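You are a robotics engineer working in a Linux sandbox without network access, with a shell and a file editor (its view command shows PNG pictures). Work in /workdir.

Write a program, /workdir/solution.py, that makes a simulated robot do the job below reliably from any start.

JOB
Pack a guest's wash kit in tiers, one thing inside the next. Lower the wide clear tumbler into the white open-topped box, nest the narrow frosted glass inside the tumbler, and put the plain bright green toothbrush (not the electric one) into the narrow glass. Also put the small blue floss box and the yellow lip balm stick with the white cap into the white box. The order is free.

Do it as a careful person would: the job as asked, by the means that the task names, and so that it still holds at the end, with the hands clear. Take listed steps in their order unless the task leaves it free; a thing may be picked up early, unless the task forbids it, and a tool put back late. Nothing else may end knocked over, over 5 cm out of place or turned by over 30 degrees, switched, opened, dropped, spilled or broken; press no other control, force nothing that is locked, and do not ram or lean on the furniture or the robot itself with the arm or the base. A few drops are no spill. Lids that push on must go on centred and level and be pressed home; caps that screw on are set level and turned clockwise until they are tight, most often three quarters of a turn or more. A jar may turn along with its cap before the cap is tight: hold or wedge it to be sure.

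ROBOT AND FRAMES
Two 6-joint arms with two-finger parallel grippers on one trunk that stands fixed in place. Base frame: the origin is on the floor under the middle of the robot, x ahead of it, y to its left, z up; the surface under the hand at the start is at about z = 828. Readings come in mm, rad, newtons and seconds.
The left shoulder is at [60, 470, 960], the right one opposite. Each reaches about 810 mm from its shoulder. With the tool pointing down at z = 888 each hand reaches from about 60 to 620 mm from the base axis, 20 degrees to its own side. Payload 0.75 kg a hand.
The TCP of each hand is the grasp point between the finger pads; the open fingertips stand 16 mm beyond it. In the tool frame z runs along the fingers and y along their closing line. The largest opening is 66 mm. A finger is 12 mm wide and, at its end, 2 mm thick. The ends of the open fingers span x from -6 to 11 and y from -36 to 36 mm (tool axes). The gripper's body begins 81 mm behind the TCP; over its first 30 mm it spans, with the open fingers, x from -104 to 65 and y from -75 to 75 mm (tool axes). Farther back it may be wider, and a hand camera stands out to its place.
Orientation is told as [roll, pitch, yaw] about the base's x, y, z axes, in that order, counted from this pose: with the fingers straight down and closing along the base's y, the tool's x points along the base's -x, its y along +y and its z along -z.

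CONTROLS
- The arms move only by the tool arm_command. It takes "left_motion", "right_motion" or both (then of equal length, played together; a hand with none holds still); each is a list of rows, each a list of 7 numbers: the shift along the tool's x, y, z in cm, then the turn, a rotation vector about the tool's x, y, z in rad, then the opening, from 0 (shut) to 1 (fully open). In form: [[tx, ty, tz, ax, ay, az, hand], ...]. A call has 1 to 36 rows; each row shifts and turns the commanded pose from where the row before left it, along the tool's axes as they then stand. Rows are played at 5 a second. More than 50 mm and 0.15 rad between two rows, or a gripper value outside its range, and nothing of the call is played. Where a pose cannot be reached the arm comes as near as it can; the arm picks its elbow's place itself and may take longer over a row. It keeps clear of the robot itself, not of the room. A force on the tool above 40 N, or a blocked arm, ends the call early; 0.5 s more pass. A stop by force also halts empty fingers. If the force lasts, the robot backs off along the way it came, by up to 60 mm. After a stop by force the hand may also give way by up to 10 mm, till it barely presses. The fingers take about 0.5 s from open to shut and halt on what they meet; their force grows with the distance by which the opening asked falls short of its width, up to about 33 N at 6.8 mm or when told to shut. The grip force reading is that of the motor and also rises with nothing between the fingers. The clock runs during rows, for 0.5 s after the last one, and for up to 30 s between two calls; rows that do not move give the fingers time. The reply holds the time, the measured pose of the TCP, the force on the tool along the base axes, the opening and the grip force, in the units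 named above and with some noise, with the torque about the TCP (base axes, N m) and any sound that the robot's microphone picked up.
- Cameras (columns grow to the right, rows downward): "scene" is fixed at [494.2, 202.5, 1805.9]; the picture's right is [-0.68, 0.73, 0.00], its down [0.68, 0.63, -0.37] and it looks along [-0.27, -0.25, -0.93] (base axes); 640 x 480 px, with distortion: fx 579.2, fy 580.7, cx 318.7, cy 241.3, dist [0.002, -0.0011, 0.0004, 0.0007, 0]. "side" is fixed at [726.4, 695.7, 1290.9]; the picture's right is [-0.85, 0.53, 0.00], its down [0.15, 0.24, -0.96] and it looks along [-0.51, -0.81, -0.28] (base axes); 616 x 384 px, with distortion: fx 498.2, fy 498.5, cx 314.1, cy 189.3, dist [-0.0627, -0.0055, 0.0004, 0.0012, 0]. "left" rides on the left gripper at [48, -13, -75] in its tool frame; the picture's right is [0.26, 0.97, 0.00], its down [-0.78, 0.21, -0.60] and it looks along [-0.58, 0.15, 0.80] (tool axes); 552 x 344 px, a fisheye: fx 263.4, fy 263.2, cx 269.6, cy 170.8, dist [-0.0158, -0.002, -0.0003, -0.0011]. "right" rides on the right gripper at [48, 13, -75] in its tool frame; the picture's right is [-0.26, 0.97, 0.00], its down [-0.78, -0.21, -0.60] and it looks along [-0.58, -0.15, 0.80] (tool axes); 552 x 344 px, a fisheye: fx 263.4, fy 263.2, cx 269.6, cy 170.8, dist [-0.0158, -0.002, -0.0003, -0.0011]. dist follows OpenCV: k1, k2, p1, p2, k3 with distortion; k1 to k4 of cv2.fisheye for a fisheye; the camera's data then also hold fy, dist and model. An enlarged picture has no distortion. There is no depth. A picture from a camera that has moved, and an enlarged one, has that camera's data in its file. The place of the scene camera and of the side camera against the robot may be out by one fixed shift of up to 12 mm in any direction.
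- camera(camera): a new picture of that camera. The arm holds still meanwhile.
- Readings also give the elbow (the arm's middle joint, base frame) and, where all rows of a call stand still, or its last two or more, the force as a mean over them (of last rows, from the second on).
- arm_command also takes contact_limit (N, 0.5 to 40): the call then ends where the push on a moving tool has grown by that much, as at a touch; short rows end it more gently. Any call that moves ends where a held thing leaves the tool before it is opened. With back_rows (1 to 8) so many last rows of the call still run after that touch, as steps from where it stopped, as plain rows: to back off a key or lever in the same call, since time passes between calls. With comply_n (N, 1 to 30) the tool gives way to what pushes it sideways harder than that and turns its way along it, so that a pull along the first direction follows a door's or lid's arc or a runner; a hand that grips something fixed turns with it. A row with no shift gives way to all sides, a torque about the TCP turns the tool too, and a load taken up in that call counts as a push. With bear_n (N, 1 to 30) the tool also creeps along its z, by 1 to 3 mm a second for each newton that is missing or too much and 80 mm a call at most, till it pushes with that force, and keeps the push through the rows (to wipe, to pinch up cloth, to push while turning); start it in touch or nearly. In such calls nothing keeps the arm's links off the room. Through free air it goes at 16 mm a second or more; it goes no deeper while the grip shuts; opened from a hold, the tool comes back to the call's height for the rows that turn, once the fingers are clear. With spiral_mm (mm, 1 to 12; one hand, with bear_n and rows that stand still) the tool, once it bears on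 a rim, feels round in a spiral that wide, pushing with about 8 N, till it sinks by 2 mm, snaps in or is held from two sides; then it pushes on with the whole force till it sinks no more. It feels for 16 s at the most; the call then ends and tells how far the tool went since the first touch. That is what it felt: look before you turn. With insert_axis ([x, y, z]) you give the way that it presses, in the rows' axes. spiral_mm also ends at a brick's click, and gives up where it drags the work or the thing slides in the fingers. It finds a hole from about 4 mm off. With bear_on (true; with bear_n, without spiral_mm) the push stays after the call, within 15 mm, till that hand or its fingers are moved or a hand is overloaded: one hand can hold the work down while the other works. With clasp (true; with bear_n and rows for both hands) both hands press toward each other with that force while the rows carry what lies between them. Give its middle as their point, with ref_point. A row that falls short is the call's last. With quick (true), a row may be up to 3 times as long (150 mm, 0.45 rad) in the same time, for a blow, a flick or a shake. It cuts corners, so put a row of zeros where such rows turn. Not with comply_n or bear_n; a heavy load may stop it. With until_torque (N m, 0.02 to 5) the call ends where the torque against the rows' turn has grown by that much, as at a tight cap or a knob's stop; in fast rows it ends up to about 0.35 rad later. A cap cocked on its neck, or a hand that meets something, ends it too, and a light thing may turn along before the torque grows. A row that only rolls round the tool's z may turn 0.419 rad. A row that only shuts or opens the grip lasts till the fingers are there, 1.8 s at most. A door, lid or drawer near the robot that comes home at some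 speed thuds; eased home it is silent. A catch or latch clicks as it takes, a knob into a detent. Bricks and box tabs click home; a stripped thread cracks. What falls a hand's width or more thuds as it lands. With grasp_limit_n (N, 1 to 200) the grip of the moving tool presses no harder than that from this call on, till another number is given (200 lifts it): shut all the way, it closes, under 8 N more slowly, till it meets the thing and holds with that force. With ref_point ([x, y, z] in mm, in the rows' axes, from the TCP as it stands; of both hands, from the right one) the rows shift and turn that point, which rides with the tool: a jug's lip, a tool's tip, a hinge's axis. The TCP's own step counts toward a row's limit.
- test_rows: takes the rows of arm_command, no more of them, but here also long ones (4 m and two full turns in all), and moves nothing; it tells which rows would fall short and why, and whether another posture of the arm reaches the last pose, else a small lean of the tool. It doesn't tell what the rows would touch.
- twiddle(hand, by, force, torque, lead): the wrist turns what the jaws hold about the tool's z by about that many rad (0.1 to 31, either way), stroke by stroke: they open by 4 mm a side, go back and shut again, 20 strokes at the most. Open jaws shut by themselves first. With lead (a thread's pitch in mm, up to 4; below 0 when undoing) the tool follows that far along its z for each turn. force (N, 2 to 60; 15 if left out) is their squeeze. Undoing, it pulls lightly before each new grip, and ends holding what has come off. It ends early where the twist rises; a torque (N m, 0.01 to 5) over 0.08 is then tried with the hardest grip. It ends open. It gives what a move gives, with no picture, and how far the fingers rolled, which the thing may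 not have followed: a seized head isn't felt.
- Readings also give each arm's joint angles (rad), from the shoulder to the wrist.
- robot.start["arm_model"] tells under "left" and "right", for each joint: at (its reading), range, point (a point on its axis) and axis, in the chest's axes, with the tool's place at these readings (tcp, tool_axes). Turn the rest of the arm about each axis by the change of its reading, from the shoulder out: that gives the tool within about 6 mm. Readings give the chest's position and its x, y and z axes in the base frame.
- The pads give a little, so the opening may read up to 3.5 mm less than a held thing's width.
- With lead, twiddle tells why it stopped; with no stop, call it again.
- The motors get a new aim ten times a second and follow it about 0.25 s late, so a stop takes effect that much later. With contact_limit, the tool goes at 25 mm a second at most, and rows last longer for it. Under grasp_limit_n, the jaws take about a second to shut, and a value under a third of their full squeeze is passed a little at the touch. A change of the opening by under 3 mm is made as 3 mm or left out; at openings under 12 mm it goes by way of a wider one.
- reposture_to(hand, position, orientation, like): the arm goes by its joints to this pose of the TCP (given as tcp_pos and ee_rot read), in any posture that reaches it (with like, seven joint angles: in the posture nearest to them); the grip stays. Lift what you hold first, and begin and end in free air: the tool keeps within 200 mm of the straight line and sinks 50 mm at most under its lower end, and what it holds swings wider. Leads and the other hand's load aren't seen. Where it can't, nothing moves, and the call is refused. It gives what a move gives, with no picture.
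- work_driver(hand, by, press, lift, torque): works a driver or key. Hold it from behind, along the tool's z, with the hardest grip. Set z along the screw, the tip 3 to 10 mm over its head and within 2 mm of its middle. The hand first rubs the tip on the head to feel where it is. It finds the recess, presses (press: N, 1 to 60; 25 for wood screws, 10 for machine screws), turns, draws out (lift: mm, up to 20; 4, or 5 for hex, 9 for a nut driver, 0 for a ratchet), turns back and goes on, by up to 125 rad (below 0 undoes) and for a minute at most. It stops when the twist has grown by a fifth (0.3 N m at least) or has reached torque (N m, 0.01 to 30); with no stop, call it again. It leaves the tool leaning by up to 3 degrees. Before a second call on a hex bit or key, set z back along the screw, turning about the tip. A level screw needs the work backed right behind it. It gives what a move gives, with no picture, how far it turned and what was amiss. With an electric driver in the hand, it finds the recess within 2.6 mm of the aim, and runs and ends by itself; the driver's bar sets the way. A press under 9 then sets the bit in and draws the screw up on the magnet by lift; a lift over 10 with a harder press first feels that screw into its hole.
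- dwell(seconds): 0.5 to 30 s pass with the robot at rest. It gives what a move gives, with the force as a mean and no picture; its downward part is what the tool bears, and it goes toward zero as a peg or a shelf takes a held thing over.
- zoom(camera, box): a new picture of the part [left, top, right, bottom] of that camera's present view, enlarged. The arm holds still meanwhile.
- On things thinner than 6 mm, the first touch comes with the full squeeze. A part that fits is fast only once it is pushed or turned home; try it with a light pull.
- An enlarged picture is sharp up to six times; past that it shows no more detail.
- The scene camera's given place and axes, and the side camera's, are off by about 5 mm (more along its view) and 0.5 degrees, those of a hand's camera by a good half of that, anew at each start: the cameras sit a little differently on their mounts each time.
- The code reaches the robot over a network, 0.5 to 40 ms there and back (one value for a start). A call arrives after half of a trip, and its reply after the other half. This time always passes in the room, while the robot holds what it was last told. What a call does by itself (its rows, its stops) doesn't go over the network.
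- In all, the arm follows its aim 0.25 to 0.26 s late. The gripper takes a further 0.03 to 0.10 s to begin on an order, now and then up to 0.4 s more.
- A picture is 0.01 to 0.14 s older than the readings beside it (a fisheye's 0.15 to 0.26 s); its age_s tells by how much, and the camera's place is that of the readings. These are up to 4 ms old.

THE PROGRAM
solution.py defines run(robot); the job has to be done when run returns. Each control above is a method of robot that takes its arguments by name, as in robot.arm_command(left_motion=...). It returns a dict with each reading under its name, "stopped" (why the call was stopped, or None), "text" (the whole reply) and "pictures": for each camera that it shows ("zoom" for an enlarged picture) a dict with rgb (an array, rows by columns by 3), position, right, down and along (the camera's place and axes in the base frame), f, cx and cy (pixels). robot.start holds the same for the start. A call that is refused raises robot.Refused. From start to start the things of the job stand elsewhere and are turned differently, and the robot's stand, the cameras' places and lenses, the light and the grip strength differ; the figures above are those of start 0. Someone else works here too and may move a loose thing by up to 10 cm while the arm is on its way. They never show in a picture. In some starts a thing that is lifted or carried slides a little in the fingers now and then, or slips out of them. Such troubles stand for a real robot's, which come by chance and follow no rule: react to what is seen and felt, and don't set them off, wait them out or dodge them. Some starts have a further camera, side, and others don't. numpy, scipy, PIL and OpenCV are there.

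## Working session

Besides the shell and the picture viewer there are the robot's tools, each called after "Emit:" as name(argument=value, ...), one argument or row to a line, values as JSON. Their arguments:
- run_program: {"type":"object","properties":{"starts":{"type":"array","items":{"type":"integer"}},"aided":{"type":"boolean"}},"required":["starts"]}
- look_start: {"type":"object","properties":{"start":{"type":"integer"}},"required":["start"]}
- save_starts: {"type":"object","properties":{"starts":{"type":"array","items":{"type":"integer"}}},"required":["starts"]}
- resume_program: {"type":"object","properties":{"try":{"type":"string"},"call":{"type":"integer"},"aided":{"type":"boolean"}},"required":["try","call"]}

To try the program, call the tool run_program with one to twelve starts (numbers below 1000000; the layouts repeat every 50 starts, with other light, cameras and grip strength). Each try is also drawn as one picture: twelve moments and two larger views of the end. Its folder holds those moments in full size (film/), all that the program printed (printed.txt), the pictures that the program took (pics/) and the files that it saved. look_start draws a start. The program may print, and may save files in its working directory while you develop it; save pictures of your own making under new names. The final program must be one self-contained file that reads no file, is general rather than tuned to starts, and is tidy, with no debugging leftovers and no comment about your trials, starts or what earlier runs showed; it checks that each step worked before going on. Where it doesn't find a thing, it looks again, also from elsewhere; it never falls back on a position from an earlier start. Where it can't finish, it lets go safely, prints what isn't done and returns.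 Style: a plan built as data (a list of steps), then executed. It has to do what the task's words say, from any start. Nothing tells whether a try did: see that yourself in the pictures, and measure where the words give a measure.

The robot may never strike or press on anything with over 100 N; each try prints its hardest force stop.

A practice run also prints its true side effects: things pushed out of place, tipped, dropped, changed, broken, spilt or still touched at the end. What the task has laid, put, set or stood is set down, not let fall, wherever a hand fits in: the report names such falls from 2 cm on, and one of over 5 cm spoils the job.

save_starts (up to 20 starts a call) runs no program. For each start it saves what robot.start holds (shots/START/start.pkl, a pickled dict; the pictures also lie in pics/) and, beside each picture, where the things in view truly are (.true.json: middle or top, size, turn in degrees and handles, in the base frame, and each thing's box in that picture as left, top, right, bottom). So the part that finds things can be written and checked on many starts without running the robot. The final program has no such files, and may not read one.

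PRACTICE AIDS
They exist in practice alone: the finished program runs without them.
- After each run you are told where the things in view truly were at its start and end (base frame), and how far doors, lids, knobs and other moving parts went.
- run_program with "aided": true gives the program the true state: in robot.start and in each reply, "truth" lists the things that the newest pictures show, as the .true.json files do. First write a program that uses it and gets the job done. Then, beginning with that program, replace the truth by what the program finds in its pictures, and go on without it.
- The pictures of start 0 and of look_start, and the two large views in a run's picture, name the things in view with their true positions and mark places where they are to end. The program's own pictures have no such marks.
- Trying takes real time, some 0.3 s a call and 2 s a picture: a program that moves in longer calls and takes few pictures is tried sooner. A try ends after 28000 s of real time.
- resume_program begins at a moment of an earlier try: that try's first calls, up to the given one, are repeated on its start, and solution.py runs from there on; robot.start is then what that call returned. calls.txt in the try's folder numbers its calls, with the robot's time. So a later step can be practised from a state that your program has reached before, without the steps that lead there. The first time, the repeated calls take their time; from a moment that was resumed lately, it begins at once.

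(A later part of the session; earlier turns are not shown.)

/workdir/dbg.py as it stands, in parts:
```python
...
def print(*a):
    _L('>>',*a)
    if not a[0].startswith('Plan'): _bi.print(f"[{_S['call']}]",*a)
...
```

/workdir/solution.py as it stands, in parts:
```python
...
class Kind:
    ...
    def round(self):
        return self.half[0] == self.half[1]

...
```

Emit:
run_program(
  starts=[301,306,311,316,321,326,331,336,341,346,392,397],
)

```text
start 301: the program ran to its end; ended at 720 s after 488 calls; force stops 0; side effects: none; picture: runs/050_start301/film.png
truly, at the start (base frame, mm): rinsing cup middle [491.0, 191.0, 874.0], turned -144.0 degrees; brush box middle [444.0, 19.0, 890.0], turned -171.0 degrees; toothbrush glass middle [541.0, -140.0, 881.0], turned 34.0 degrees; toothbrush middle [334.0, -70.0, 833.0], turned -90.0 degrees; floss box middle [324.0, 104.0, 853.0], turned 10.0 degrees; lip balm middle [380.0, -160.0, 856.0], turned -90.0 degrees; lip balm cap middle [380.0, -160.0, 881.0], turned -90.0 degrees
truly, at the end (base frame, mm): rinsing cup middle [468.0, 20.0, 878.0], turned 107.0 degrees; brush box middle [444.0, 19.0, 890.0], turned -171.0 degrees; toothbrush glass middle [468.0, 19.0, 897.0], turned 45.0 degrees; toothbrush middle [449.0, 22.0, 945.0], turned 164.0 degrees; floss box middle [404.0, -18.0, 857.0], turned 15.0 degrees; lip balm middle [390.0, 6.0, 860.0], turned -149.0 degrees; ultraviolet box start button middle [563.0, 340.0, 861.0], slid to -0.0 (shut 0.0, open 3.0); ultraviolet box lid middle [634.0, 420.0, 885.0], turned to -0.0 degrees (shut 0.0, open 100.0); ultraviolet box middle [616.0, 420.0, 853.0], turned -90.0 degrees
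truly, parts that move: ultraviolet box start button slides from 0 (shut) to 3 (open) mm: -0 at the start, -0 to -0 on the way, -0 at the end; ultraviolet box lid turns from 0 (shut) to 100 (open) degrees: -0 at the start, -0 to -0 on the way, -0 at the end; soap dispenser pump slides from 0 (shut) to 14 (open) mm: -0 at the start, -0 to -0 on the way, -0 at the end; battery tester test button slides from 0 (shut) to 3 (open) mm: -0 at the start, -0 to -0 on the way, -0 at the end; top vanity drawer slides from 0 (shut) to 350 (open) mm: 0 at the start, 0 to 0 on the way, 0 at the end; top right bench drawer slides from 0 (shut) to 380 (open) mm: 0 at the start, 0 to 0 on the way, 0 at the end; electric toothbrush power button slides from 0 (shut) to 3 (open) mm: -0 at the start, -0 to -0 on the way, -0 at the end; middle vanity drawer slides from 0 (shut) to 350 (open) mm: 0 at the start, 0 to 0 on the way, 0 at the end
Plan: set the tumbler aside; set the floss box aside; bring the white box within reach; put the tumbler into the white box; put the floss box into the white box; move the lip balm to where it is easier to take; put the lip balm into the white box; move the narrow glass to where it is easier to take; put the narrow glass into the tumbler; put the white box back; put the toothbrush into the narrow glass
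Trouble: the tumbler is not where it was
Plan: put the tumbler into the white box; put the floss box into the white box; move the lip balm to where it is easier to take; put the lip balm into the white box; move the narrow glass to where it is easier to take; put the narrow glass into the tumbler; put the white box back; put the toothbrush into the narrow glass
The wash kit is packed.

start 306: the program ran to its end; ended at 705 s after 502 calls; force stops 0; side effects: none; picture: runs/050_start306/film.png
truly, at the start (base frame, mm): rinsing cup middle [445.0, 155.0, 874.0], turned 76.0 degrees; brush box middle [613.0, -21.0, 890.0], turned 78.0 degrees; toothbrush glass middle [500.0, -253.0, 881.0], turned 10.0 degrees; toothbrush middle [384.0, -120.0, 833.0], turned -90.0 degrees; floss box middle [367.0, 129.0, 853.0], turned -78.0 degrees; lip balm middle [430.0, -210.0, 856.0], turned -90.0 degrees; lip balm cap middle [430.0, -210.0, 881.0], turned -90.0 degrees
truly, at the end (base frame, mm): rinsing cup middle [589.0, -17.0, 878.0], turned 13.0 degrees; brush box middle [597.0, 7.0, 890.0], turned 79.0 degrees; toothbrush glass middle [586.0, -19.0, 897.0], turned -43.0 degrees; toothbrush middle [586.0, -13.0, 946.0], turned 107.0 degrees; floss box middle [585.0, 52.0, 857.0], turned -104.0 degrees; lip balm middle [606.0, 55.0, 860.0], turned 49.0 degrees
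truly, parts that move: ultraviolet box start button slides from 0 (shut) to 3 (open) mm: -0 at the start, -0 to -0 on the way, -0 at the end; soap dispenser pump slides from 0 (shut) to 14 (open) mm: -0 at the start, -0 to -0 on the way, -0 at the end; ultraviolet box lid turns from 0 (shut) to 100 (open) degrees: -0 at the start, -0 to -0 on the way, -0 at the end; battery tester test button slides from 0 (shut) to 3 (open) mm: -0 at the start, -0 to -0 on the way, -0 at the end; battery charger power switch turns from 0 (shut) to 12 (open) degrees: -0 at the start, -0 to -0 on the way, -0 at the end; electric toothbrush power button slides from 0 (shut) to 3 (open) mm: -0 at the start, -0 to -0 on the way, -0 at the end; middle vanity drawer slides from 0 (shut) to 350 (open) mm: 0 at the start, 0 to 0 on the way, 0 at the end; top vanity drawer slides from 0 (shut) to 350 (open) mm: 0 at the start, 0 to 0 on the way, 0 at the end
Plan: move the white box to where it is easier to take; set the tumbler aside; bring the white box within reach; put the tumbler into the white box; put the floss box into the white box; move the lip balm to where it is easier to take; put the lip balm into the white box; move the narrow glass to where it is easier to take; put the narrow glass into the tumbler; put the white box back; put the toothbrush into the narrow glass
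The wash kit is packed.

start 311: the program ran to its end; ended at 652 s after 484 calls; force stops 0; side effects: none; picture: runs/050_start311/film.png
truly, at the start (base frame, mm): rinsing cup middle [539.0, 180.0, 874.0], turned 94.0 degrees; brush box middle [587.0, 48.0, 890.0], turned -2.0 degrees; toothbrush glass middle [515.0, -216.0, 881.0], turned -68.0 degrees; toothbrush middle [384.0, -20.0, 833.0], turned -90.0 degrees; floss box middle [468.0, 260.0, 853.0], turned -19.0 degrees; lip balm middle [430.0, -110.0, 856.0], turned -90.0 degrees; lip balm cap middle [430.0, -110.0, 881.0], turned -90.0 degrees
truly, at the end (base frame, mm): rinsing cup middle [585.0, 76.0, 878.0], turned -125.0 degrees; brush box middle [563.0, 75.0, 890.0], turned 7.0 degrees; toothbrush glass middle [585.0, 75.0, 897.0], turned 11.0 degrees; toothbrush middle [581.0, 89.0, 944.0], turned 34.0 degrees; floss box middle [523.0, 46.0, 857.0], turned 6.0 degrees; lip balm middle [506.0, 66.0, 860.0], turned -175.0 degrees; ultraviolet box start button middle [613.0, 390.0, 861.0], slid to -0.0 (shut 0.0, open 3.0)
truly, parts that move: ultraviolet box start button slides from 0 (shut) to 3 (open) mm: -0 at the start, -0 to -0 on the way, -0 at the end; soap dispenser pump slides from 0 (shut) to 14 (open) mm: -0 at the start, -0 to -0 on the way, -0 at the end; ultraviolet box lid turns from 0 (shut) to 100 (open) degrees: -0 at the start, -0 to -0 on the way, -0 at the end; battery charger power switch turns from 0 (shut) to 12 (open) degrees: -0 at the start, -0 to -0 on the way, -0 at the end; battery tester test button slides from 0 (shut) to 3 (open) mm: -0 at the start, -0 to -0 on the way, -0 at the end
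Plan: set the tumbler aside; set the floss box aside; bring the white box within reach; put the tumbler into the white box; put the floss box into the white box; move the lip balm to where it is easier to take; put the lip balm into the white box; move the narrow glass to where it is easier to take; put the narrow glass into the tumbler; put the white box back; put the toothbrush into the narrow glass
The wash kit is packed.

start 316: the program ran to its end; ended at 648 s after 452 calls; force stops 0; side effects: none; picture: runs/050_start316/film.png
truly, at the start (base frame, mm): rinsing cup middle [490.0, 180.0, 874.0], turned -75.0 degrees; brush box middle [537.0, -50.0, 890.0], turned 157.0 degrees; toothbrush glass middle [474.0, -239.0, 881.0], turned -150.0 degrees; toothbrush middle [334.0, -120.0, 833.0], turned -90.0 degrees; floss box middle [288.0, 20.0, 853.0], turned 173.0 degrees; lip balm middle [380.0, -210.0, 856.0], turned -90.0 degrees; lip balm cap middle [380.0, -210.0, 881.0], turned -90.0 degrees; cleaning sponge middle [600.0, 140.0, 843.0]; soap dispenser pump middle [688.0, 170.0, 988.0], slid to -0.0 (shut 0.0, open 14.0)
truly, at the end (base frame, mm): rinsing cup middle [549.0, -46.0, 878.0], turned 20.0 degrees; brush box middle [527.0, -36.0, 890.0], turned 157.0 degrees; toothbrush glass middle [551.0, -46.0, 897.0], turned 153.0 degrees; toothbrush middle [534.0, -38.0, 945.0], turned 154.0 degrees; floss box middle [478.0, -42.0, 857.0], turned -24.0 degrees; lip balm middle [477.0, -16.0, 860.0], turned -159.0 degrees; battery tester test button middle [596.0, 566.0, 851.0], slid to -0.0 (shut 0.0, open 3.0); ultraviolet box start button middle [563.0, 290.0, 861.0], slid to -0.0 (shut 0.0, open 3.0); ultraviolet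 box lid middle [634.0, 370.0, 885.0], turned to -0.0 degrees (shut 0.0, open 100.0); rechargeable battery middle [580.0, 650.0, 853.0], turned -80.0 degrees; ultraviolet box middle [616.0, 370.0, 853.0], turned -90.0 degrees
truly, parts that move: soap dispenser pump slides from 0 (shut) to 14 (open) mm: -0 at the start, -0 to -0 on the way, -0 at the end; battery tester test button slides from 0 (shut) to 3 (open) mm: -0 at the start, -0 to -0 on the way, -0 at the end; ultraviolet box start button slides from 0 (shut) to 3 (open) mm: -0 at the start, -0 to -0 on the way, -0 at the end; ultraviolet box lid turns from 0 (shut) to 100 (open) degrees: -0 at the start, -0 to -0 on the way, -0 at the end; battery charger power switch turns from 0 (shut) to 12 (open) degrees: -0 at the start, -0 to -0 on the way, -0 at the end
Plan: set the tumbler aside; bring the white box within reach; put the tumbler into the white box; put the floss box into the white box; move the lip balm to where it is easier to take; put the lip balm into the white box; move the narrow glass to where it is easier to take; put the narrow glass into the tumbler; put the white box back; put the toothbrush into the narrow glass
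The wash kit is packed.

start 321: the program ran to its end; ended at 629 s after 450 calls; force stops 0; side effects: none; picture: runs/050_start321/film.png
truly, at the start (base frame, mm): rinsing cup middle [358.0, 230.0, 874.0], turned -176.0 degrees; brush box middle [378.0, 23.0, 890.0], turned 18.0 degrees; toothbrush glass middle [504.0, -189.0, 881.0], turned 43.0 degrees; toothbrush middle [334.0, -70.0, 833.0], turned -90.0 degrees; floss box middle [410.0, 121.0, 853.0], turned -3.0 degrees; lip balm middle [380.0, -160.0, 856.0], turned -90.0 degrees; lip balm cap middle [380.0, -160.0, 881.0], turned -90.0 degrees; cleaning sponge middle [600.0, 190.0, 843.0]
truly, at the end (base frame, mm): rinsing cup middle [340.0, 15.0, 878.0], turned 14.0 degrees; brush box middle [364.0, 20.0, 890.0], turned 9.0 degrees; toothbrush glass middle [340.0, 17.0, 897.0], turned 150.0 degrees; toothbrush middle [346.0, 33.0, 944.0], turned 110.0 degrees; floss box middle [410.0, 8.0, 857.0], turned -171.0 degrees; lip balm middle [419.0, 33.0, 860.0], turned -58.0 degrees; ultraviolet box start button middle [563.0, 340.0, 861.0], slid to -0.0 (shut 0.0, open 3.0); ultraviolet box lid middle [634.0, 420.0, 885.0], turned to -0.0 degrees (shut 0.0, open 100.0); ultraviolet box middle [616.0, 420.0, 853.0], turned -90.0 degrees; battery tester test button middle [596.0, 616.0, 851.0], slid to -0.0 (shut 0.0, open 3.0)
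truly, parts that move: ultraviolet box start button slides from 0 (shut) to 3 (open) mm: -0 at the start, -0 to -0 on the way, -0 at the end; ultraviolet box lid turns from 0 (shut) to 100 (open) degrees: -0 at the start, -0 to -0 on the way, -0 at the end; battery tester test button slides from 0 (shut) to 3 (open) mm: -0 at the start, -0 to -0 on the way, -0 at the end; soap dispenser pump slides from 0 (shut) to 14 (open) mm: -0 at the start, -0 to -0 on the way, -0 at the end; top vanity drawer slides from 0 (shut) to 350 (open) mm: 0 at the start, 0 to 0 on the way, 0 at the end; middle vanity drawer slides from 0 (shut) to 350 (open) mm: 0 at the start, 0 to 0 on the way, 0 at the end
Plan: set the lip balm aside; bring the white box within reach; move the tumbler to where it is easier to take; put the tumbler into the white box; move the floss box to where it is easier to take; put the floss box into the white box; put the lip balm into the white box; put the narrow glass into the tumbler; put the white box back; put the toothbrush into the narrow glass
The wash kit is packed.

start 326: the program ran to its end; ended at 727 s after 500 calls; force stops 0; side effects: none; picture: runs/050_start326/film.png
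truly, at the start (base frame, mm): rinsing cup middle [379.0, 242.0, 874.0], turned 115.0 degrees; brush box middle [521.0, -25.0, 890.0], turned 70.0 degrees; toothbrush glass middle [502.0, -228.0, 881.0], turned -125.0 degrees; toothbrush middle [334.0, -70.0, 833.0], turned -90.0 degrees; floss box middle [374.0, 69.0, 853.0], turned -79.0 degrees; lip balm middle [380.0, -160.0, 856.0], turned -90.0 degrees; lip balm cap middle [380.0, -160.0, 881.0], turned -90.0 degrees; cleaning sponge middle [600.0, 190.0, 843.0]
truly, at the end (base frame, mm): rinsing cup middle [506.0, -17.0, 878.0], turned -97.0 degrees; brush box middle [518.0, 8.0, 890.0], turned 70.0 degrees; toothbrush glass middle [509.0, -18.0, 897.0], turned -57.0 degrees; toothbrush middle [507.0, -11.0, 946.0], turned 99.0 degrees; floss box middle [552.0, 40.0, 857.0], turned -110.0 degrees; lip balm middle [537.0, 56.0, 860.0], turned 87.0 degrees; ultraviolet box start button middle [563.0, 340.0, 861.0], slid to -0.0 (shut 0.0, open 3.0); ultraviolet box lid middle [634.0, 420.0, 885.0], turned to -0.0 degrees (shut 0.0, open 100.0); ultraviolet box middle [616.0, 420.0, 853.0], turned -90.0 degrees
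truly, parts that move: ultraviolet box lid turns from 0 (shut) to 100 (open) degrees: -0 at the start, -0 to -0 on the way, -0 at the end; battery tester test button slides from 0 (shut) to 3 (open) mm: -0 at the start, -0 to -0 on the way, -0 at the end; soap dispenser pump slides from 0 (shut) to 14 (open) mm: -0 at the start, -0 to -0 on the way, -0 at the end; ultraviolet box start button slides from 0 (shut) to 3 (open) mm: -0 at the start, -0 to -0 on the way, -0 at the end; top vanity drawer slides from 0 (shut) to 350 (open) mm: 0 at the start, 0 to 0 on the way, 0 at the end; top right bench drawer slides from 0 (shut) to 380 (open) mm: 0 at the start, 0 to 0 on the way, 0 at the end; battery charger power switch turns from 0 (shut) to 12 (open) degrees: -0 at the start, -0 to -0 on the way, -0 at the end; middle vanity drawer slides from 0 (shut) to 350 (open) mm: 0 at the start, 0 to 0 on the way, 0 at the end
Plan: move the white box to where it is easier to take; set the tumbler aside; bring the white box within reach; put the tumbler into the white box; put the floss box into the white box; move the lip balm to where it is easier to take; put the lip balm into the white box; move the narrow glass to where it is easier to take; put the narrow glass into the tumbler; put the white box back; put the toothbrush into the narrow glass
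Trouble: the tumbler is not where it was
Plan: set the tumbler aside; bring the white box within reach; put the tumbler into the white box; put the floss box into the white box; move the lip balm to where it is easier to take; put the lip balm into the white box; move the narrow glass to where it is easier to take; put the narrow glass into the tumbler; put the white box back; put the toothbrush into the narrow glass
The wash kit is packed.

start 331: the program ran to its end; ended at 767 s after 507 calls; force stops 0; side effects: none; picture: runs/050_start331/film.png
truly, at the start (base frame, mm): rinsing cup middle [388.0, 143.0, 874.0], turned 80.0 degrees; brush box middle [611.0, -132.0, 890.0], turned 38.0 degrees; toothbrush glass middle [534.0, -276.0, 881.0], turned -44.0 degrees; toothbrush middle [384.0, -70.0, 833.0], turned -90.0 degrees; floss box middle [448.0, 60.0, 853.0], turned -172.0 degrees; lip balm middle [430.0, -160.0, 856.0], turned -90.0 degrees; lip balm cap middle [430.0, -160.0, 881.0], turned -90.0 degrees
truly, at the end (base frame, mm): rinsing cup middle [628.0, -117.0, 878.0], turned 1.0 degrees; brush box middle [608.0, -132.0, 890.0], turned 39.0 degrees; toothbrush glass middle [627.0, -115.0, 897.0], turned -3.0 degrees; toothbrush middle [629.0, -111.0, 946.0], turned 96.0 degrees; floss box middle [561.0, -142.0, 857.0], turned -142.0 degrees; lip balm middle [568.0, -159.0, 860.0], turned -117.0 degrees
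truly, parts that move: ultraviolet box start button slides from 0 (shut) to 3 (open) mm: -0 at the start, -0 to -0 on the way, -0 at the end; soap dispenser pump slides from 0 (shut) to 14 (open) mm: -0 at the start, -0 to -0 on the way, -0 at the end; ultraviolet box lid turns from 0 (shut) to 100 (open) degrees: -0 at the start, -0 to -0 on the way, -0 at the end; basin tap lever turns from 0 (shut) to 26 (open) degrees: -0 at the start, -0 to -0 on the way, -0 at the end; top vanity drawer slides from 0 (shut) to 350 (open) mm: 0 at the start, 0 to 0 on the way, 0 at the end; middle vanity drawer slides from 0 (shut) to 350 (open) mm: 0 at the start, 0 to 0 on the way, 0 at the end
Plan: set the narrow glass aside; bring the white box within reach; move the tumbler to where it is easier to take; put the tumbler into the white box; move the floss box to where it is easier to take; put the floss box into the white box; put the lip balm into the white box; put the narrow glass into the tumbler; put the white box back; put the toothbrush into the narrow glass
Trouble: the narrow glass is not where it was
Plan: set the narrow glass aside; bring the white box within reach; move the tumbler to where it is easier to take; put the tumbler into the white box; move the floss box to where it is easier to take; put the floss box into the white box; put the lip balm into the white box; put the narrow glass into the tumbler; put the white box back; put the toothbrush into the narrow glass
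Trouble: the white box is not where it was
Plan: move the white box to where it is easier to take; bring the white box within reach; move the tumbler to where it is easier to take; put the tumbler into the white box; move the floss box to where it is easier to take; put the floss box into the white box; put the lip balm into the white box; put the narrow glass into the tumbler; put the white box back; put the toothbrush into the narrow glass
The wash kit is packed.

start 336: the program ran to its end; ended at 582 s after 426 calls; force stops 0; side effects: none; picture: runs/050_start336/film.png
truly, at the start (base frame, mm): rinsing cup middle [355.0, 26.0, 874.0], turned 78.0 degrees; brush box middle [509.0, 43.0, 890.0], turned -163.0 degrees; toothbrush glass middle [590.0, -189.0, 881.0], turned 89.0 degrees; toothbrush middle [334.0, -70.0, 833.0], turned -90.0 degrees; floss box middle [336.0, 245.0, 853.0], turned -14.0 degrees; lip balm middle [380.0, -160.0, 856.0], turned -90.0 degrees; lip balm cap middle [380.0, -160.0, 881.0], turned -90.0 degrees; cleaning sponge middle [600.0, 190.0, 843.0]
truly, at the end (base frame, mm): rinsing cup middle [534.0, 40.0, 878.0], turned 79.0 degrees; brush box middle [508.0, 35.0, 890.0], turned -163.0 degrees; toothbrush glass middle [533.0, 39.0, 897.0], turned 150.0 degrees; toothbrush middle [527.0, 57.0, 944.0], turned 113.0 degrees; floss box middle [473.0, 0.0, 857.0], turned 16.0 degrees; lip balm middle [461.0, 18.0, 860.0], turned -166.0 degrees; ultraviolet box start button middle [563.0, 340.0, 861.0], slid to -0.0 (shut 0.0, open 3.0); ultraviolet box lid middle [634.0, 420.0, 885.0], turned to -0.0 degrees (shut 0.0, open 100.0); ultraviolet box middle [616.0, 420.0, 853.0], turned -90.0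 degrees; battery tester test button middle [596.0, 616.0, 851.0], slid to -0.0 (shut 0.0, open 3.0)
truly, parts that move: ultraviolet box start button slides from 0 (shut) to 3 (open) mm: -0 at the start, -0 to -0 on the way, -0 at the end; ultraviolet box lid turns from 0 (shut) to 100 (open) degrees: -0 at the start, -0 to -0 on the way, -0 at the end; battery tester test button slides from 0 (shut) to 3 (open) mm: -0 at the start, -0 to -0 on the way, -0 at the end; soap dispenser pump slides from 0 (shut) to 14 (open) mm: -0 at the start, -0 to -0 on the way, -0 at the end; middle vanity drawer slides from 0 (shut) to 350 (open) mm: 0 at the start, 0 to 0 on the way, 0 at the end; top vanity drawer slides from 0 (shut) to 350 (open) mm: 0 at the start, 0 to 0 on the way, 0 at the end; basin tap lever turns from 0 (shut) to 26 (open) degrees: -0 at the start, -0 to -0 on the way, -0 at the end
Plan: bring the white box within reach; put the tumbler into the white box; put the floss box into the white box; move the lip balm to where it is easier to take; put the lip balm into the white box; move the narrow glass to where it is easier to take; put the narrow glass into the tumbler; put the white box back; put the toothbrush into the narrow glass
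The wash kit is packed.

start 341: the program ran to its end; ended at 610 s after 420 calls; force stops 0; side effects: none; picture: runs/050_start341/film.png
truly, at the start (base frame, mm): rinsing cup middle [445.0, 250.0, 874.0], turned 168.0 degrees; brush box middle [455.0, 110.0, 890.0], turned -32.0 degrees; toothbrush glass middle [430.0, -225.0, 881.0], turned -14.0 degrees; toothbrush middle [334.0, -20.0, 833.0], turned -90.0 degrees; floss box middle [300.0, 131.0, 853.0], turned -172.0 degrees; lip balm middle [380.0, -110.0, 856.0], turned -90.0 degrees; lip balm cap middle [380.0, -110.0, 881.0], turned -90.0 degrees; soap dispenser pump middle [688.0, 270.0, 988.0], slid to -0.0 (shut 0.0, open 14.0); cleaning sponge middle [600.0, 240.0, 843.0]
truly, at the end (base frame, mm): rinsing cup middle [477.0, 99.0, 878.0], turned -175.0 degrees; brush box middle [455.0, 113.0, 890.0], turned -32.0 degrees; toothbrush glass middle [475.0, 91.0, 897.0], turned 108.0 degrees; toothbrush middle [479.0, 92.0, 946.0], turned -4.0 degrees; floss box middle [407.0, 117.0, 857.0], turned 149.0 degrees; lip balm middle [411.0, 136.0, 860.0], turned -143.0 degrees; ultraviolet box start button middle [563.0, 390.0, 861.0], slid to -0.0 (shut 0.0, open 3.0); ultraviolet box lid middle [634.0, 470.0, 885.0], turned to -0.0 degrees (shut 0.0, open 100.0); ultraviolet box middle [616.0, 470.0, 853.0], turned -90.0 degrees; lip balm cap middle [411.0, 136.0, 885.0], turned -143.0 degrees
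truly, parts that move: soap dispenser pump slides from 0 (shut) to 14 (open) mm: -0 at the start, -0 to -0 on the way, -0 at the end; ultraviolet box start button slides from 0 (shut) to 3 (open) mm: -0 at the start, -0 to -0 on the way, -0 at the end; ultraviolet box lid turns from 0 (shut) to 100 (open) degrees: -0 at the start, -0 to -0 on the way, -0 at the end; basin tap lever turns from 0 (shut) to 26 (open) degrees: -0 at the start, -0 to -0 on the way, -0 at the end; battery tester test button slides from 0 (shut) to 3 (open) mm: -0 at the start, -0 to -0 on the way, -0 at the end; top vanity drawer slides from 0 (shut) to 350 (open) mm: 0 at the start, 0 to 0 on the way, 0 at the end; middle vanity drawer slides from 0 (shut) to 350 (open) mm: 0 at the start, 0 to 0 on the way, 0 at the end
Plan: set the tumbler aside; bring the white box within reach; put the tumbler into the white box; put the floss box into the white box; move the lip balm to where it is easier to take; put the lip balm into the white box; move the narrow glass to where it is easier to take; put the narrow glass into the tumbler; put the white box back; put the toothbrush into the narrow glass
Trouble: the tumbler is not where it was
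Plan: bring the white box within reach; put the tumbler into the white box; put the floss box into the white box; move the lip balm to where it is easier to take; put the lip balm into the white box; move the narrow glass to where it is easier to take; put the narrow glass into the tumbler; put the white box back; put the toothbrush into the narrow glass
The wash kit is packed.

start 346: the program ran to its end; ended at 692 s after 472 calls; force stops 0; side effects: none; picture: runs/050_start346/film.png
truly, at the start (base frame, mm): rinsing cup middle [317.0, 248.0, 874.0], turned -83.0 degrees; brush box middle [557.0, 26.0, 890.0], turned -53.0 degrees; toothbrush glass middle [522.0, -231.0, 881.0], turned -136.0 degrees; toothbrush middle [334.0, -70.0, 833.0], turned -90.0 degrees; floss box middle [436.0, 156.0, 853.0], turned -13.0 degrees; lip balm middle [380.0, -160.0, 856.0], turned -90.0 degrees; lip balm cap middle [380.0, -160.0, 881.0], turned -90.0 degrees
truly, at the end (base frame, mm): rinsing cup middle [562.0, 16.0, 878.0], turned -39.0 degrees; brush box middle [546.0, 37.0, 890.0], turned -54.0 degrees; toothbrush glass middle [562.0, 15.0, 897.0], turned -21.0 degrees; toothbrush middle [553.0, 4.0, 944.0], turned 158.0 degrees; floss box middle [538.0, 82.0, 857.0], turned -55.0 degrees; lip balm middle [512.0, 82.0, 860.0], turned 154.0 degrees; ultraviolet box start button middle [563.0, 340.0, 861.0], slid to -0.0 (shut 0.0, open 3.0); ultraviolet box lid middle [634.0, 420.0, 885.0], turned to -0.0 degrees (shut 0.0, open 100.0); ultraviolet box middle [616.0, 420.0, 853.0], turned -90.0 degrees
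truly, parts that move: ultraviolet box start button slides from 0 (shut) to 3 (open) mm: -0 at the start, -0 to -0 on the way, -0 at the end; ultraviolet box lid turns from 0 (shut) to 100 (open) degrees: -0 at the start, -0 to -0 on the way, -0 at the end; soap dispenser pump slides from 0 (shut) to 14 (open) mm: -0 at the start, -0 to -0 on the way, -0 at the end; battery tester test button slides from 0 (shut) to 3 (open) mm: -0 at the start, -0 to -0 on the way, -0 at the end; battery charger power switch turns from 0 (shut) to 12 (open) degrees: -0 at the start, -0 to -0 on the way, -0 at the end; middle vanity drawer slides from 0 (shut) to 350 (open) mm: 0 at the start, 0 to 0 on the way, 0 at the end; top vanity drawer slides from 0 (shut) to 350 (open) mm: 0 at the start, 0 to 0 on the way, 0 at the end
Plan: set the floss box aside; bring the white box within reach; put the tumbler into the white box; put the floss box into the white box; move the lip balm to where it is easier to take; put the lip balm into the white box; move the narrow glass to where it is easier to take; put the narrow glass into the tumbler; put the white box back; put the toothbrush into the narrow glass
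Trouble: the floss box is not where it was
Plan: bring the white box within reach; put the tumbler into the white box; put the floss box into the white box; move the lip balm to where it is easier to take; put the lip balm into the white box; move the narrow glass to where it is easier to take; put the narrow glass into the tumbler; put the white box back; put the toothbrush into the narrow glass
Trouble: the toothbrush is not where it was
Plan: put the toothbrush into the narrow glass
The wash kit is packed.

start 392: the program ran to its end; ended at 559 s after 413 calls; force stops 0; side effects: none; picture: runs/050_start392/film.png
truly, at the start (base frame, mm): rinsing cup middle [470.0, 180.0, 874.0], turned 128.0 degrees; brush box middle [542.0, -155.0, 890.0], turned -163.0 degrees; toothbrush glass middle [614.0, -286.0, 881.0], turned 164.0 degrees; toothbrush middle [334.0, -120.0, 833.0], turned -90.0 degrees; floss box middle [350.0, 163.0, 853.0], turned -155.0 degrees; lip balm middle [380.0, -210.0, 856.0], turned -90.0 degrees; lip balm cap middle [380.0, -210.0, 881.0], turned -90.0 degrees; cleaning sponge middle [600.0, 140.0, 843.0]
truly, at the end (base frame, mm): rinsing cup middle [566.0, -151.0, 878.0], turned 30.0 degrees; brush box middle [540.0, -157.0, 890.0], turned -163.0 degrees; toothbrush glass middle [566.0, -150.0, 897.0], turned 106.0 degrees; toothbrush middle [561.0, -151.0, 946.0], turned 169.0 degrees; floss box middle [506.0, -190.0, 857.0], turned 17.0 degrees; lip balm middle [493.0, -172.0, 860.0], turned 137.0 degrees; ultraviolet box start button middle [563.0, 290.0, 861.0], slid to -0.0 (shut 0.0, open 3.0); lip balm cap middle [493.0, -172.0, 885.0], turned 136.0 degrees; rechargeable battery middle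 [580.0, 650.0, 853.0], turned -80.0 degrees; ultraviolet box lid middle [634.0, 370.0, 885.0], turned to -0.0 degrees (shut 0.0, open 100.0)
truly, parts that move: battery tester test button slides from 0 (shut) to 3 (open) mm: -0 at the start, -0 to -0 on the way, -0 at the end; ultraviolet box start button slides from 0 (shut) to 3 (open) mm: -0 at the start, -0 to -0 on the way, -0 at the end; ultraviolet box lid turns from 0 (shut) to 100 (open) degrees: -0 at the start, -0 to -0 on the way, -0 at the end; soap dispenser pump slides from 0 (shut) to 14 (open) mm: -0 at the start, -0 to -0 on the way, -0 at the end; basin tap lever turns from 0 (shut) to 26 (open) degrees: -0 at the start, -0 to -0 on the way, -0 at the end
Plan: bring the white box within reach; move the tumbler to where it is easier to take; put the tumbler into the white box; move the floss box to where it is easier to take; put the floss box into the white box; put the lip balm into the white box; put the narrow glass into the tumbler; put the white box back; put the toothbrush into the narrow glass
The wash kit is packed.

start 397: the program ran to its end; ended at 672 s after 457 calls; force stops 0; side effects: none; picture: runs/050_start397/film.png
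truly, at the start (base frame, mm): rinsing cup middle [461.0, 146.0, 874.0], turned 84.0 degrees; brush box middle [574.0, -14.0, 890.0], turned 108.0 degrees; toothbrush glass middle [480.0, -170.0, 881.0], turned -161.0 degrees; toothbrush middle [334.0, -120.0, 833.0], turned -90.0 degrees; floss box middle [313.0, 54.0, 853.0], turned 75.0 degrees; lip balm middle [380.0, -210.0, 856.0], turned -90.0 degrees; lip balm cap middle [380.0, -210.0, 881.0], turned -90.0 degrees; cleaning sponge middle [600.0, 140.0, 843.0]; soap dispenser pump middle [688.0, 170.0, 988.0], slid to -0.0 (shut 0.0, open 14.0); ultraviolet box start button middle [563.0, 290.0, 861.0], slid to -0.0 (shut 0.0, open 3.0)
truly, at the end (base frame, mm): rinsing cup middle [570.0, -27.0, 878.0], turned 68.0 degrees; brush box middle [561.0, -3.0, 890.0], turned 108.0 degrees; toothbrush glass middle [572.0, -27.0, 897.0], turned -65.0 degrees; toothbrush middle [561.0, -35.0, 944.0], turned 141.0 degrees; floss box middle [573.0, 43.0, 857.0], turned 108.0 degrees; lip balm middle [547.0, 49.0, 860.0], turned 152.0 degrees; ultraviolet box start button middle [563.0, 290.0, 861.0], slid to -0.0 (shut 0.0, open 3.0); ultraviolet box lid middle [634.0, 370.0, 885.0], turned to -0.0 degrees (shut 0.0, open 100.0); ultraviolet box middle [616.0, 370.0, 853.0], turned -90.0 degrees
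truly, parts that move: soap dispenser pump slides from 0 (shut) to 14 (open) mm: -0 at the start, -0 to -0 on the way, -0 at the end; ultraviolet box start button slides from 0 (shut) to 3 (open) mm: -0 at the start, -0 to -0 on the way, -0 at the end; ultraviolet box lid turns from 0 (shut) to 100 (open) degrees: -0 at the start, -0 to -0 on the way, -0 at the end; battery tester test button slides from 0 (shut) to 3 (open) mm: -0 at the start, -0 to -0 on the way, -0 at the end; electric toothbrush power button slides from 0 (shut) to 3 (open) mm: -0 at the start, -0 to -0 on the way, -0 at the end; battery charger power switch turns from 0 (shut) to 12 (open) degrees: -0 at the start, -0 to -0 on the way, -0 at the end; top vanity drawer slides from 0 (shut) to 350 (open) mm: 0 at the start, 0 to 0 on the way, 0 at the end; middle vanity drawer slides from 0 (shut) to 350 (open) mm: 0 at the start, 0 to 0 on the way, 0 at the end
Plan: set the tumbler aside; bring the white box within reach; put the tumbler into the white box; put the floss box into the white box; move the lip balm to where it is easier to take; put the lip balm into the white box; move the narrow glass to where it is easier to take; put the narrow glass into the tumbler; put the white box back; put the toothbrush into the narrow glass
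Trouble: the tumbler is not where it was
Plan: set the tumbler aside; bring the white box within reach; put the tumbler into the white box; put the floss box into the white box; move the lip balm to where it is easier to take; put the lip balm into the white box; move the narrow glass to where it is easier to take; put the narrow glass into the tumbler; put the white box back; put the toothbrush into the narrow glass
The wash kit is packed.
```

```bash
cd /workdir && cmp solution.py cand_050.py && echo same && ls runs/050_start301 runs/050_start301/film && python3 - <<'E'
import numpy as np
# start box, end box, tumbler, glass, brush, floss, balm (true values from the run's report)
R={301:((444,19,-171),(444,19,-171),(468,20,878),(468,19,897),(449,22,945),(404,-18,857),(390,6,860)),
306:((613,-21,78),(597,7,79),(589,-17,878),(586,-19,897),(586,-13,946),(585,52,857),(606,55,860)),
311:((587,48,-2),(563,75,7),(585,76,878),(585,75,897),(581,89,944),(523,46,857),(506,66,860)),
316:((537,-50,157),(527,-36,157),(549,-46,878),(551,-46,897),(534,-38,945),(478,-42,857),(477,-16,860)),
321:((378,23,18),(364,20,9),(340,15,878),(340,17,897),(346,33,944),(410,8,857),(419,33,860)),
326:((521,-25,70),(518,8,70),(506,-17,878),(509,-18,897),(507,-11,946),(552,40,857),(537,56,860)),
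331:((611,-132,38),(608,-132,39),(628,-117,878),(627,-115,897),(629,-111,946),(561,-142,857),(568,-159,860)),
336:((509,43,-163),(508,35,-163),(534,40,878),(533,39,897),(527,57,944),(473,0,857),(461,18,860)),
341:((455,110,-32),(455,113,-32),(477,99,878),(475,91,897),(479,92,946),(407,117,857),(411,136,860)),
346:((557,26,-53),(546,37,-54),(562,16,878),(562,15,897),(553,4,944),(538,82,857),(512,82,860)),
392:((542,-155,-163),(540,-157,-163),(566,-151,878),(566,-150,897),(561,-151,946),(506,-190,857),(493,-172,860)),
397:((574,-14,108),(561,-3,108),(570,-27,878),(572,-27,897),(561,-35,944),(573,43,857),(547,49,860))}
for s,(b0,b,t,g,br,f,l) in R.items():
    a=np.radians(b[2]); M=np.array([[np.cos(a),np.sin(a)],[-np.sin(a),np.cos(a)]])
    loc=lambda p:(M@(np.array(p[:2])-b[:2])).round()
    d=lambda p,q:round(float(np.hypot(p[0]-q[0],p[1]-q[1])))
    print(s,'box moved',d(b0,b),'turned',b[2]-b0[2],'| tum',loc(t),'floss',loc(f),'balm',loc(l),'| glass-tum',d(g,t),'brush-glass',d(br,g),'z',br[2])
E
```

```text
same
runs/050_start301:
calls.txt
film
film.png
pics
printed.txt
solution.py

runs/050_start301/film:
00_0s.png
01_40s.png
02_120s.png
03_168s.png
04_216s.png
05_263s.png
06_358s.png
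07_460s.png
08_527s.png
09_584s.png
10_681s.png
11_720s.png
301 box moved 0 turned 0 | tum [-24.   3.] floss [45. 30.] balm [55.  4.] | glass-tum 1 brush-glass 19 z 945
306 box moved 32 turned 1 | tum [-25.   3.] floss [42. 20.] balm [49.  0.] | glass-tum 4 brush-glass 6 z 946
311 box moved 36 turned 9 | tum [22. -2.] floss [-43. -24.] balm [-58.  -2.] | glass-tum 1 brush-glass 15 z 944
316 box moved 17 turned 0 | tum [-24.   1.] floss [43. 25.] balm [54.  1.] | glass-tum 2 brush-glass 19 z 945
321 box moved 14 turned -9 | tum [-24.  -1.] floss [ 44. -19.] balm [56.  4.] | glass-tum 2 brush-glass 17 z 944
326 box moved 33 turned 0 | tum [-28.   3.] floss [ 42. -21.] balm [52. -1.] | glass-tum 3 brush-glass 7 z 946
331 box moved 3 turned 1 | tum [25. -1.] floss [-43.  22.] balm [-48.   4.] | glass-tum 2 brush-glass 4 z 946
336 box moved 8 turned 0 | tum [-26.   3.] floss [44. 23.] balm [50.  3.] | glass-tum 1 brush-glass 19 z 944
341 box moved 3 turned 0 | tum [26. -0.] floss [-43. -22.] balm [-50.  -4.] | glass-tum 8 brush-glass 4 z 946
346 box moved 16 turned -1 | tum [26.  1.] floss [-41.  20.] balm [-56.  -1.] | glass-tum 1 brush-glass 14 z 944
392 box moved 3 turned 0 | tum [-27.   2.] floss [42. 22.] balm [49.  1.] | glass-tum 1 brush-glass 5 z 946
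397 box moved 17 turned 0 | tum [-26.  -1.] floss [ 40. -26.] balm [54. -3.] | glass-tum 2 brush-glass 14 z 944
```

View /workdir/runs/050_start331/film.png

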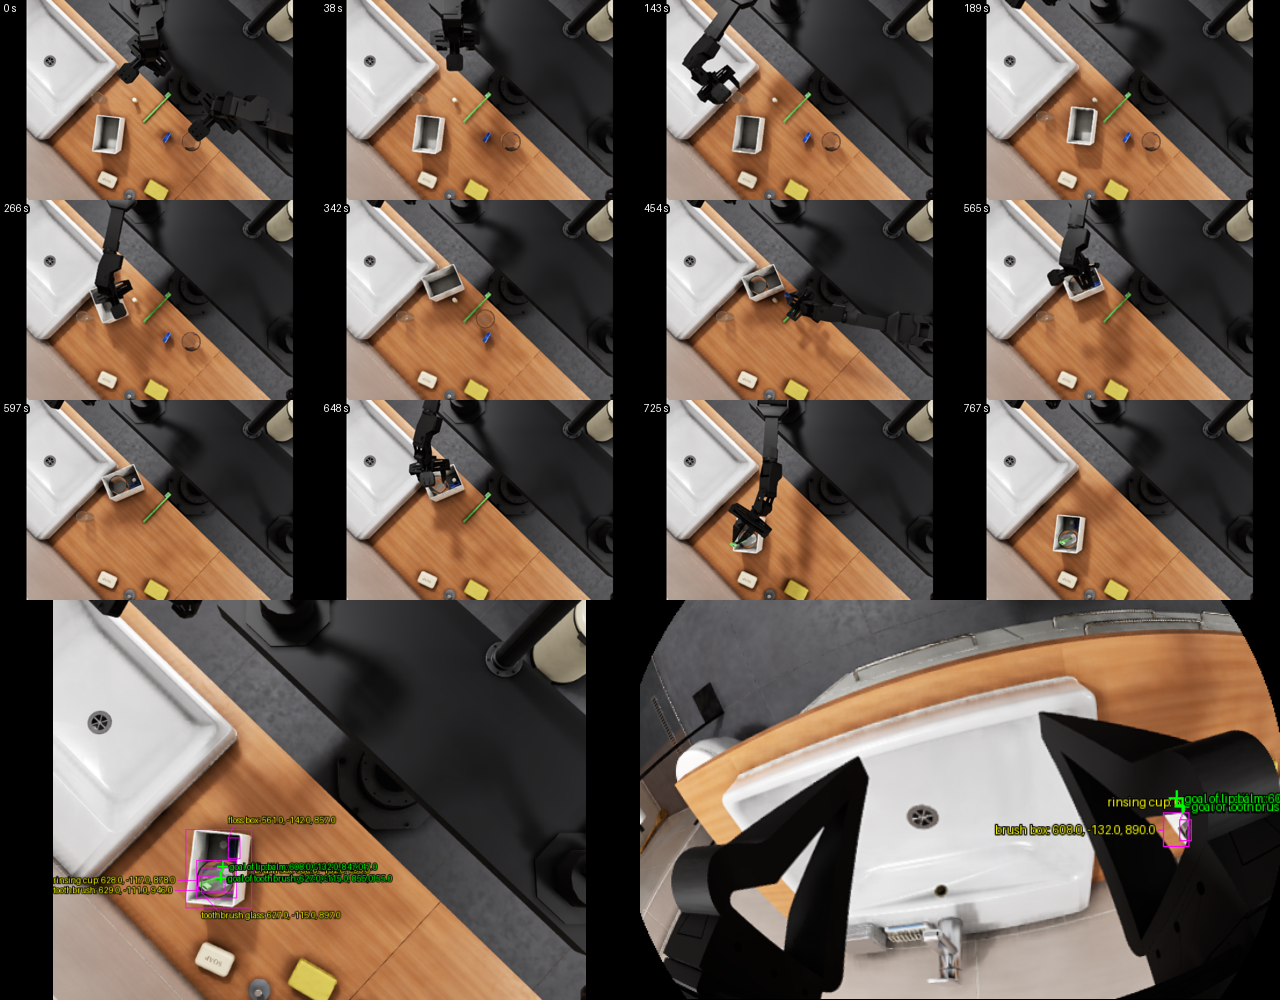

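```bash
cd /workdir && for s in 301 306 311 316 321 326 331 336 341 346 392 397; do echo "$s: $(grep -c Trouble runs/050_start$s/printed.txt) troubles; $(grep Trouble runs/050_start$s/printed.txt | tr '\n' ';')  stops/thuds in calls: $(grep -ciE 'thud|stopped' runs/050_start$s/calls.txt)"; done; cmp solution.py runs/050_start397/solution.py && echo "solution.py is the file that ran"; head -3 runs/050_start397/calls.txt | cut -c1-200
```

```text
301: 1 troubles; Trouble: the tumbler is not where it was;  stops/thuds in calls: 0
306: 0 troubles;   stops/thuds in calls: 0
311: 0 troubles;   stops/thuds in calls: 0
316: 0 troubles;   stops/thuds in calls: 0
321: 0 troubles;   stops/thuds in calls: 0
326: 1 troubles; Trouble: the tumbler is not where it was;  stops/thuds in calls: 0
331: 2 troubles; Trouble: the narrow glass is not where it was;Trouble: the white box is not where it was;  stops/thuds in calls: 0
336: 0 troubles;   stops/thuds in calls: 0
341: 1 troubles; Trouble: the tumbler is not where it was;  stops/thuds in calls: 0
346: 2 troubles; Trouble: the floss box is not where it was;Trouble: the toothbrush is not where it was;  stops/thuds in calls: 0
392: 0 troubles;   stops/thuds in calls: 0
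397: 1 troubles; Trouble: the tumbler is not where it was;  stops/thuds in calls: 0
solution.py is the file that ran
1 5.2 s arm_command
2 9.7 s arm_command
3 9.7 s camera
```

View /workdir/runs/050_start346/film.png

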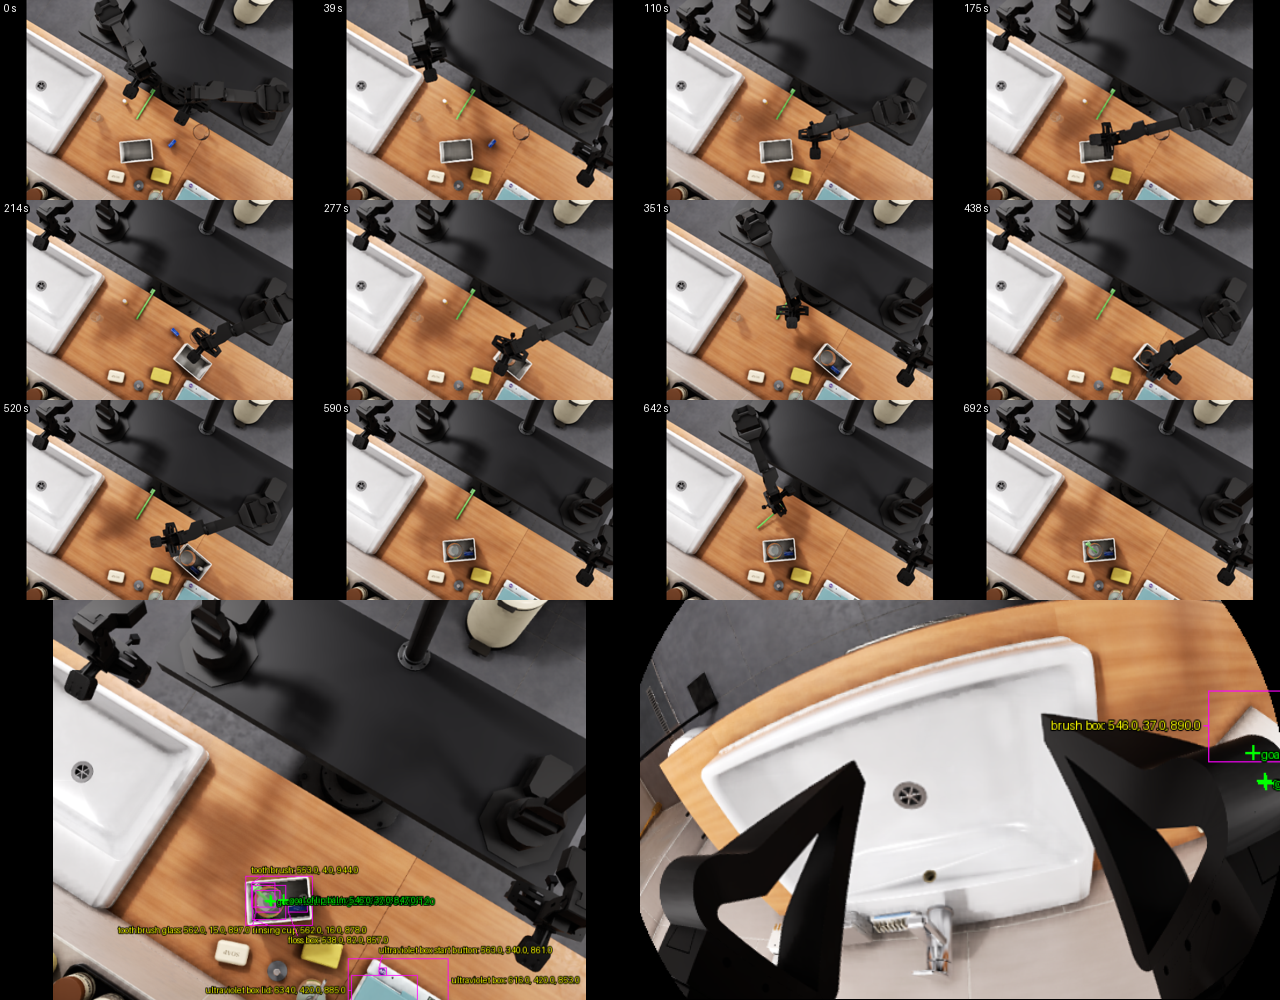

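View /workdir/runs/050_start397/film.png

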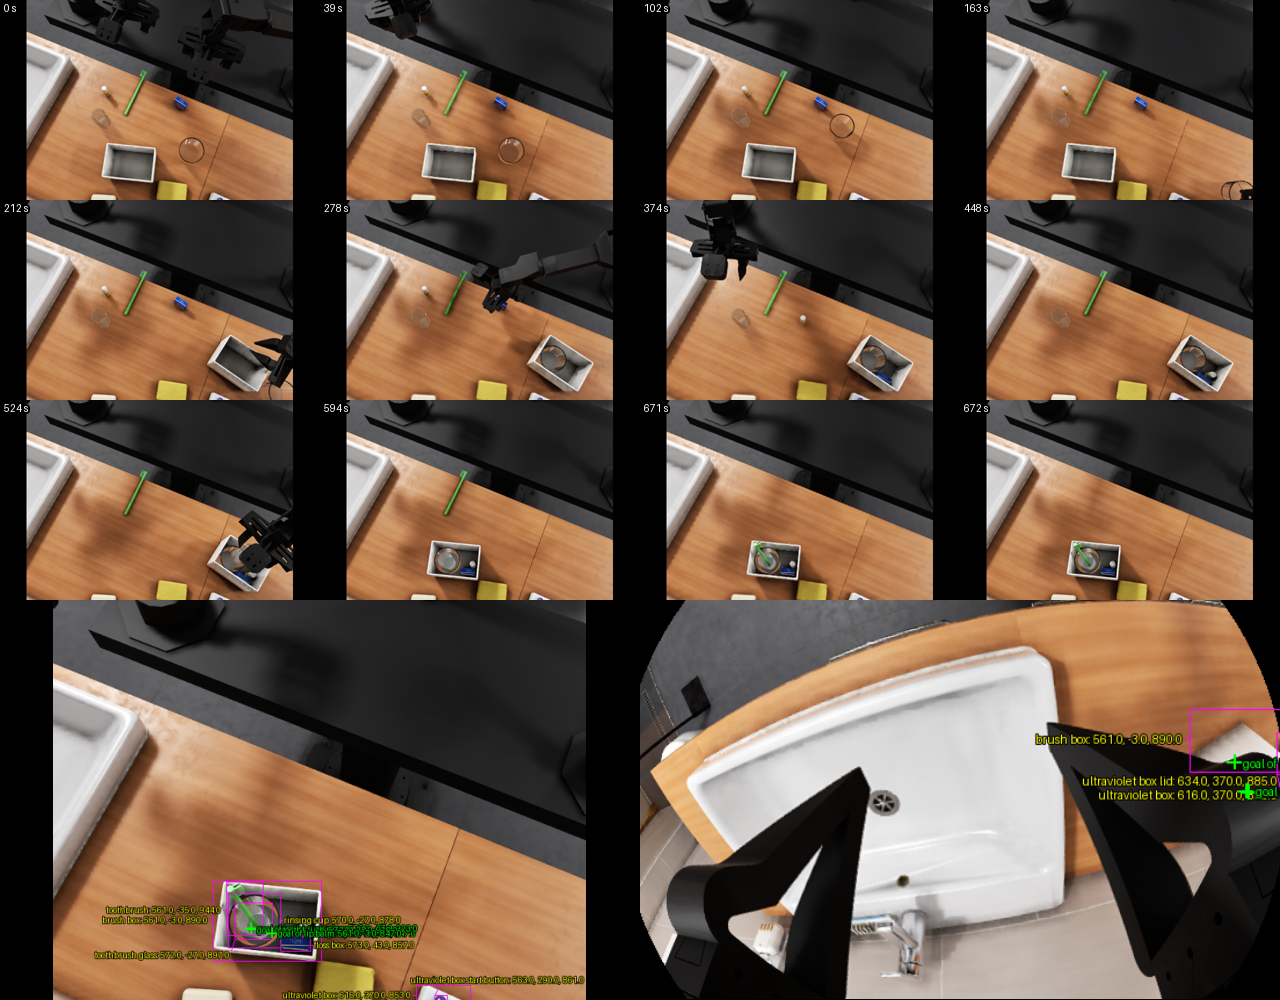

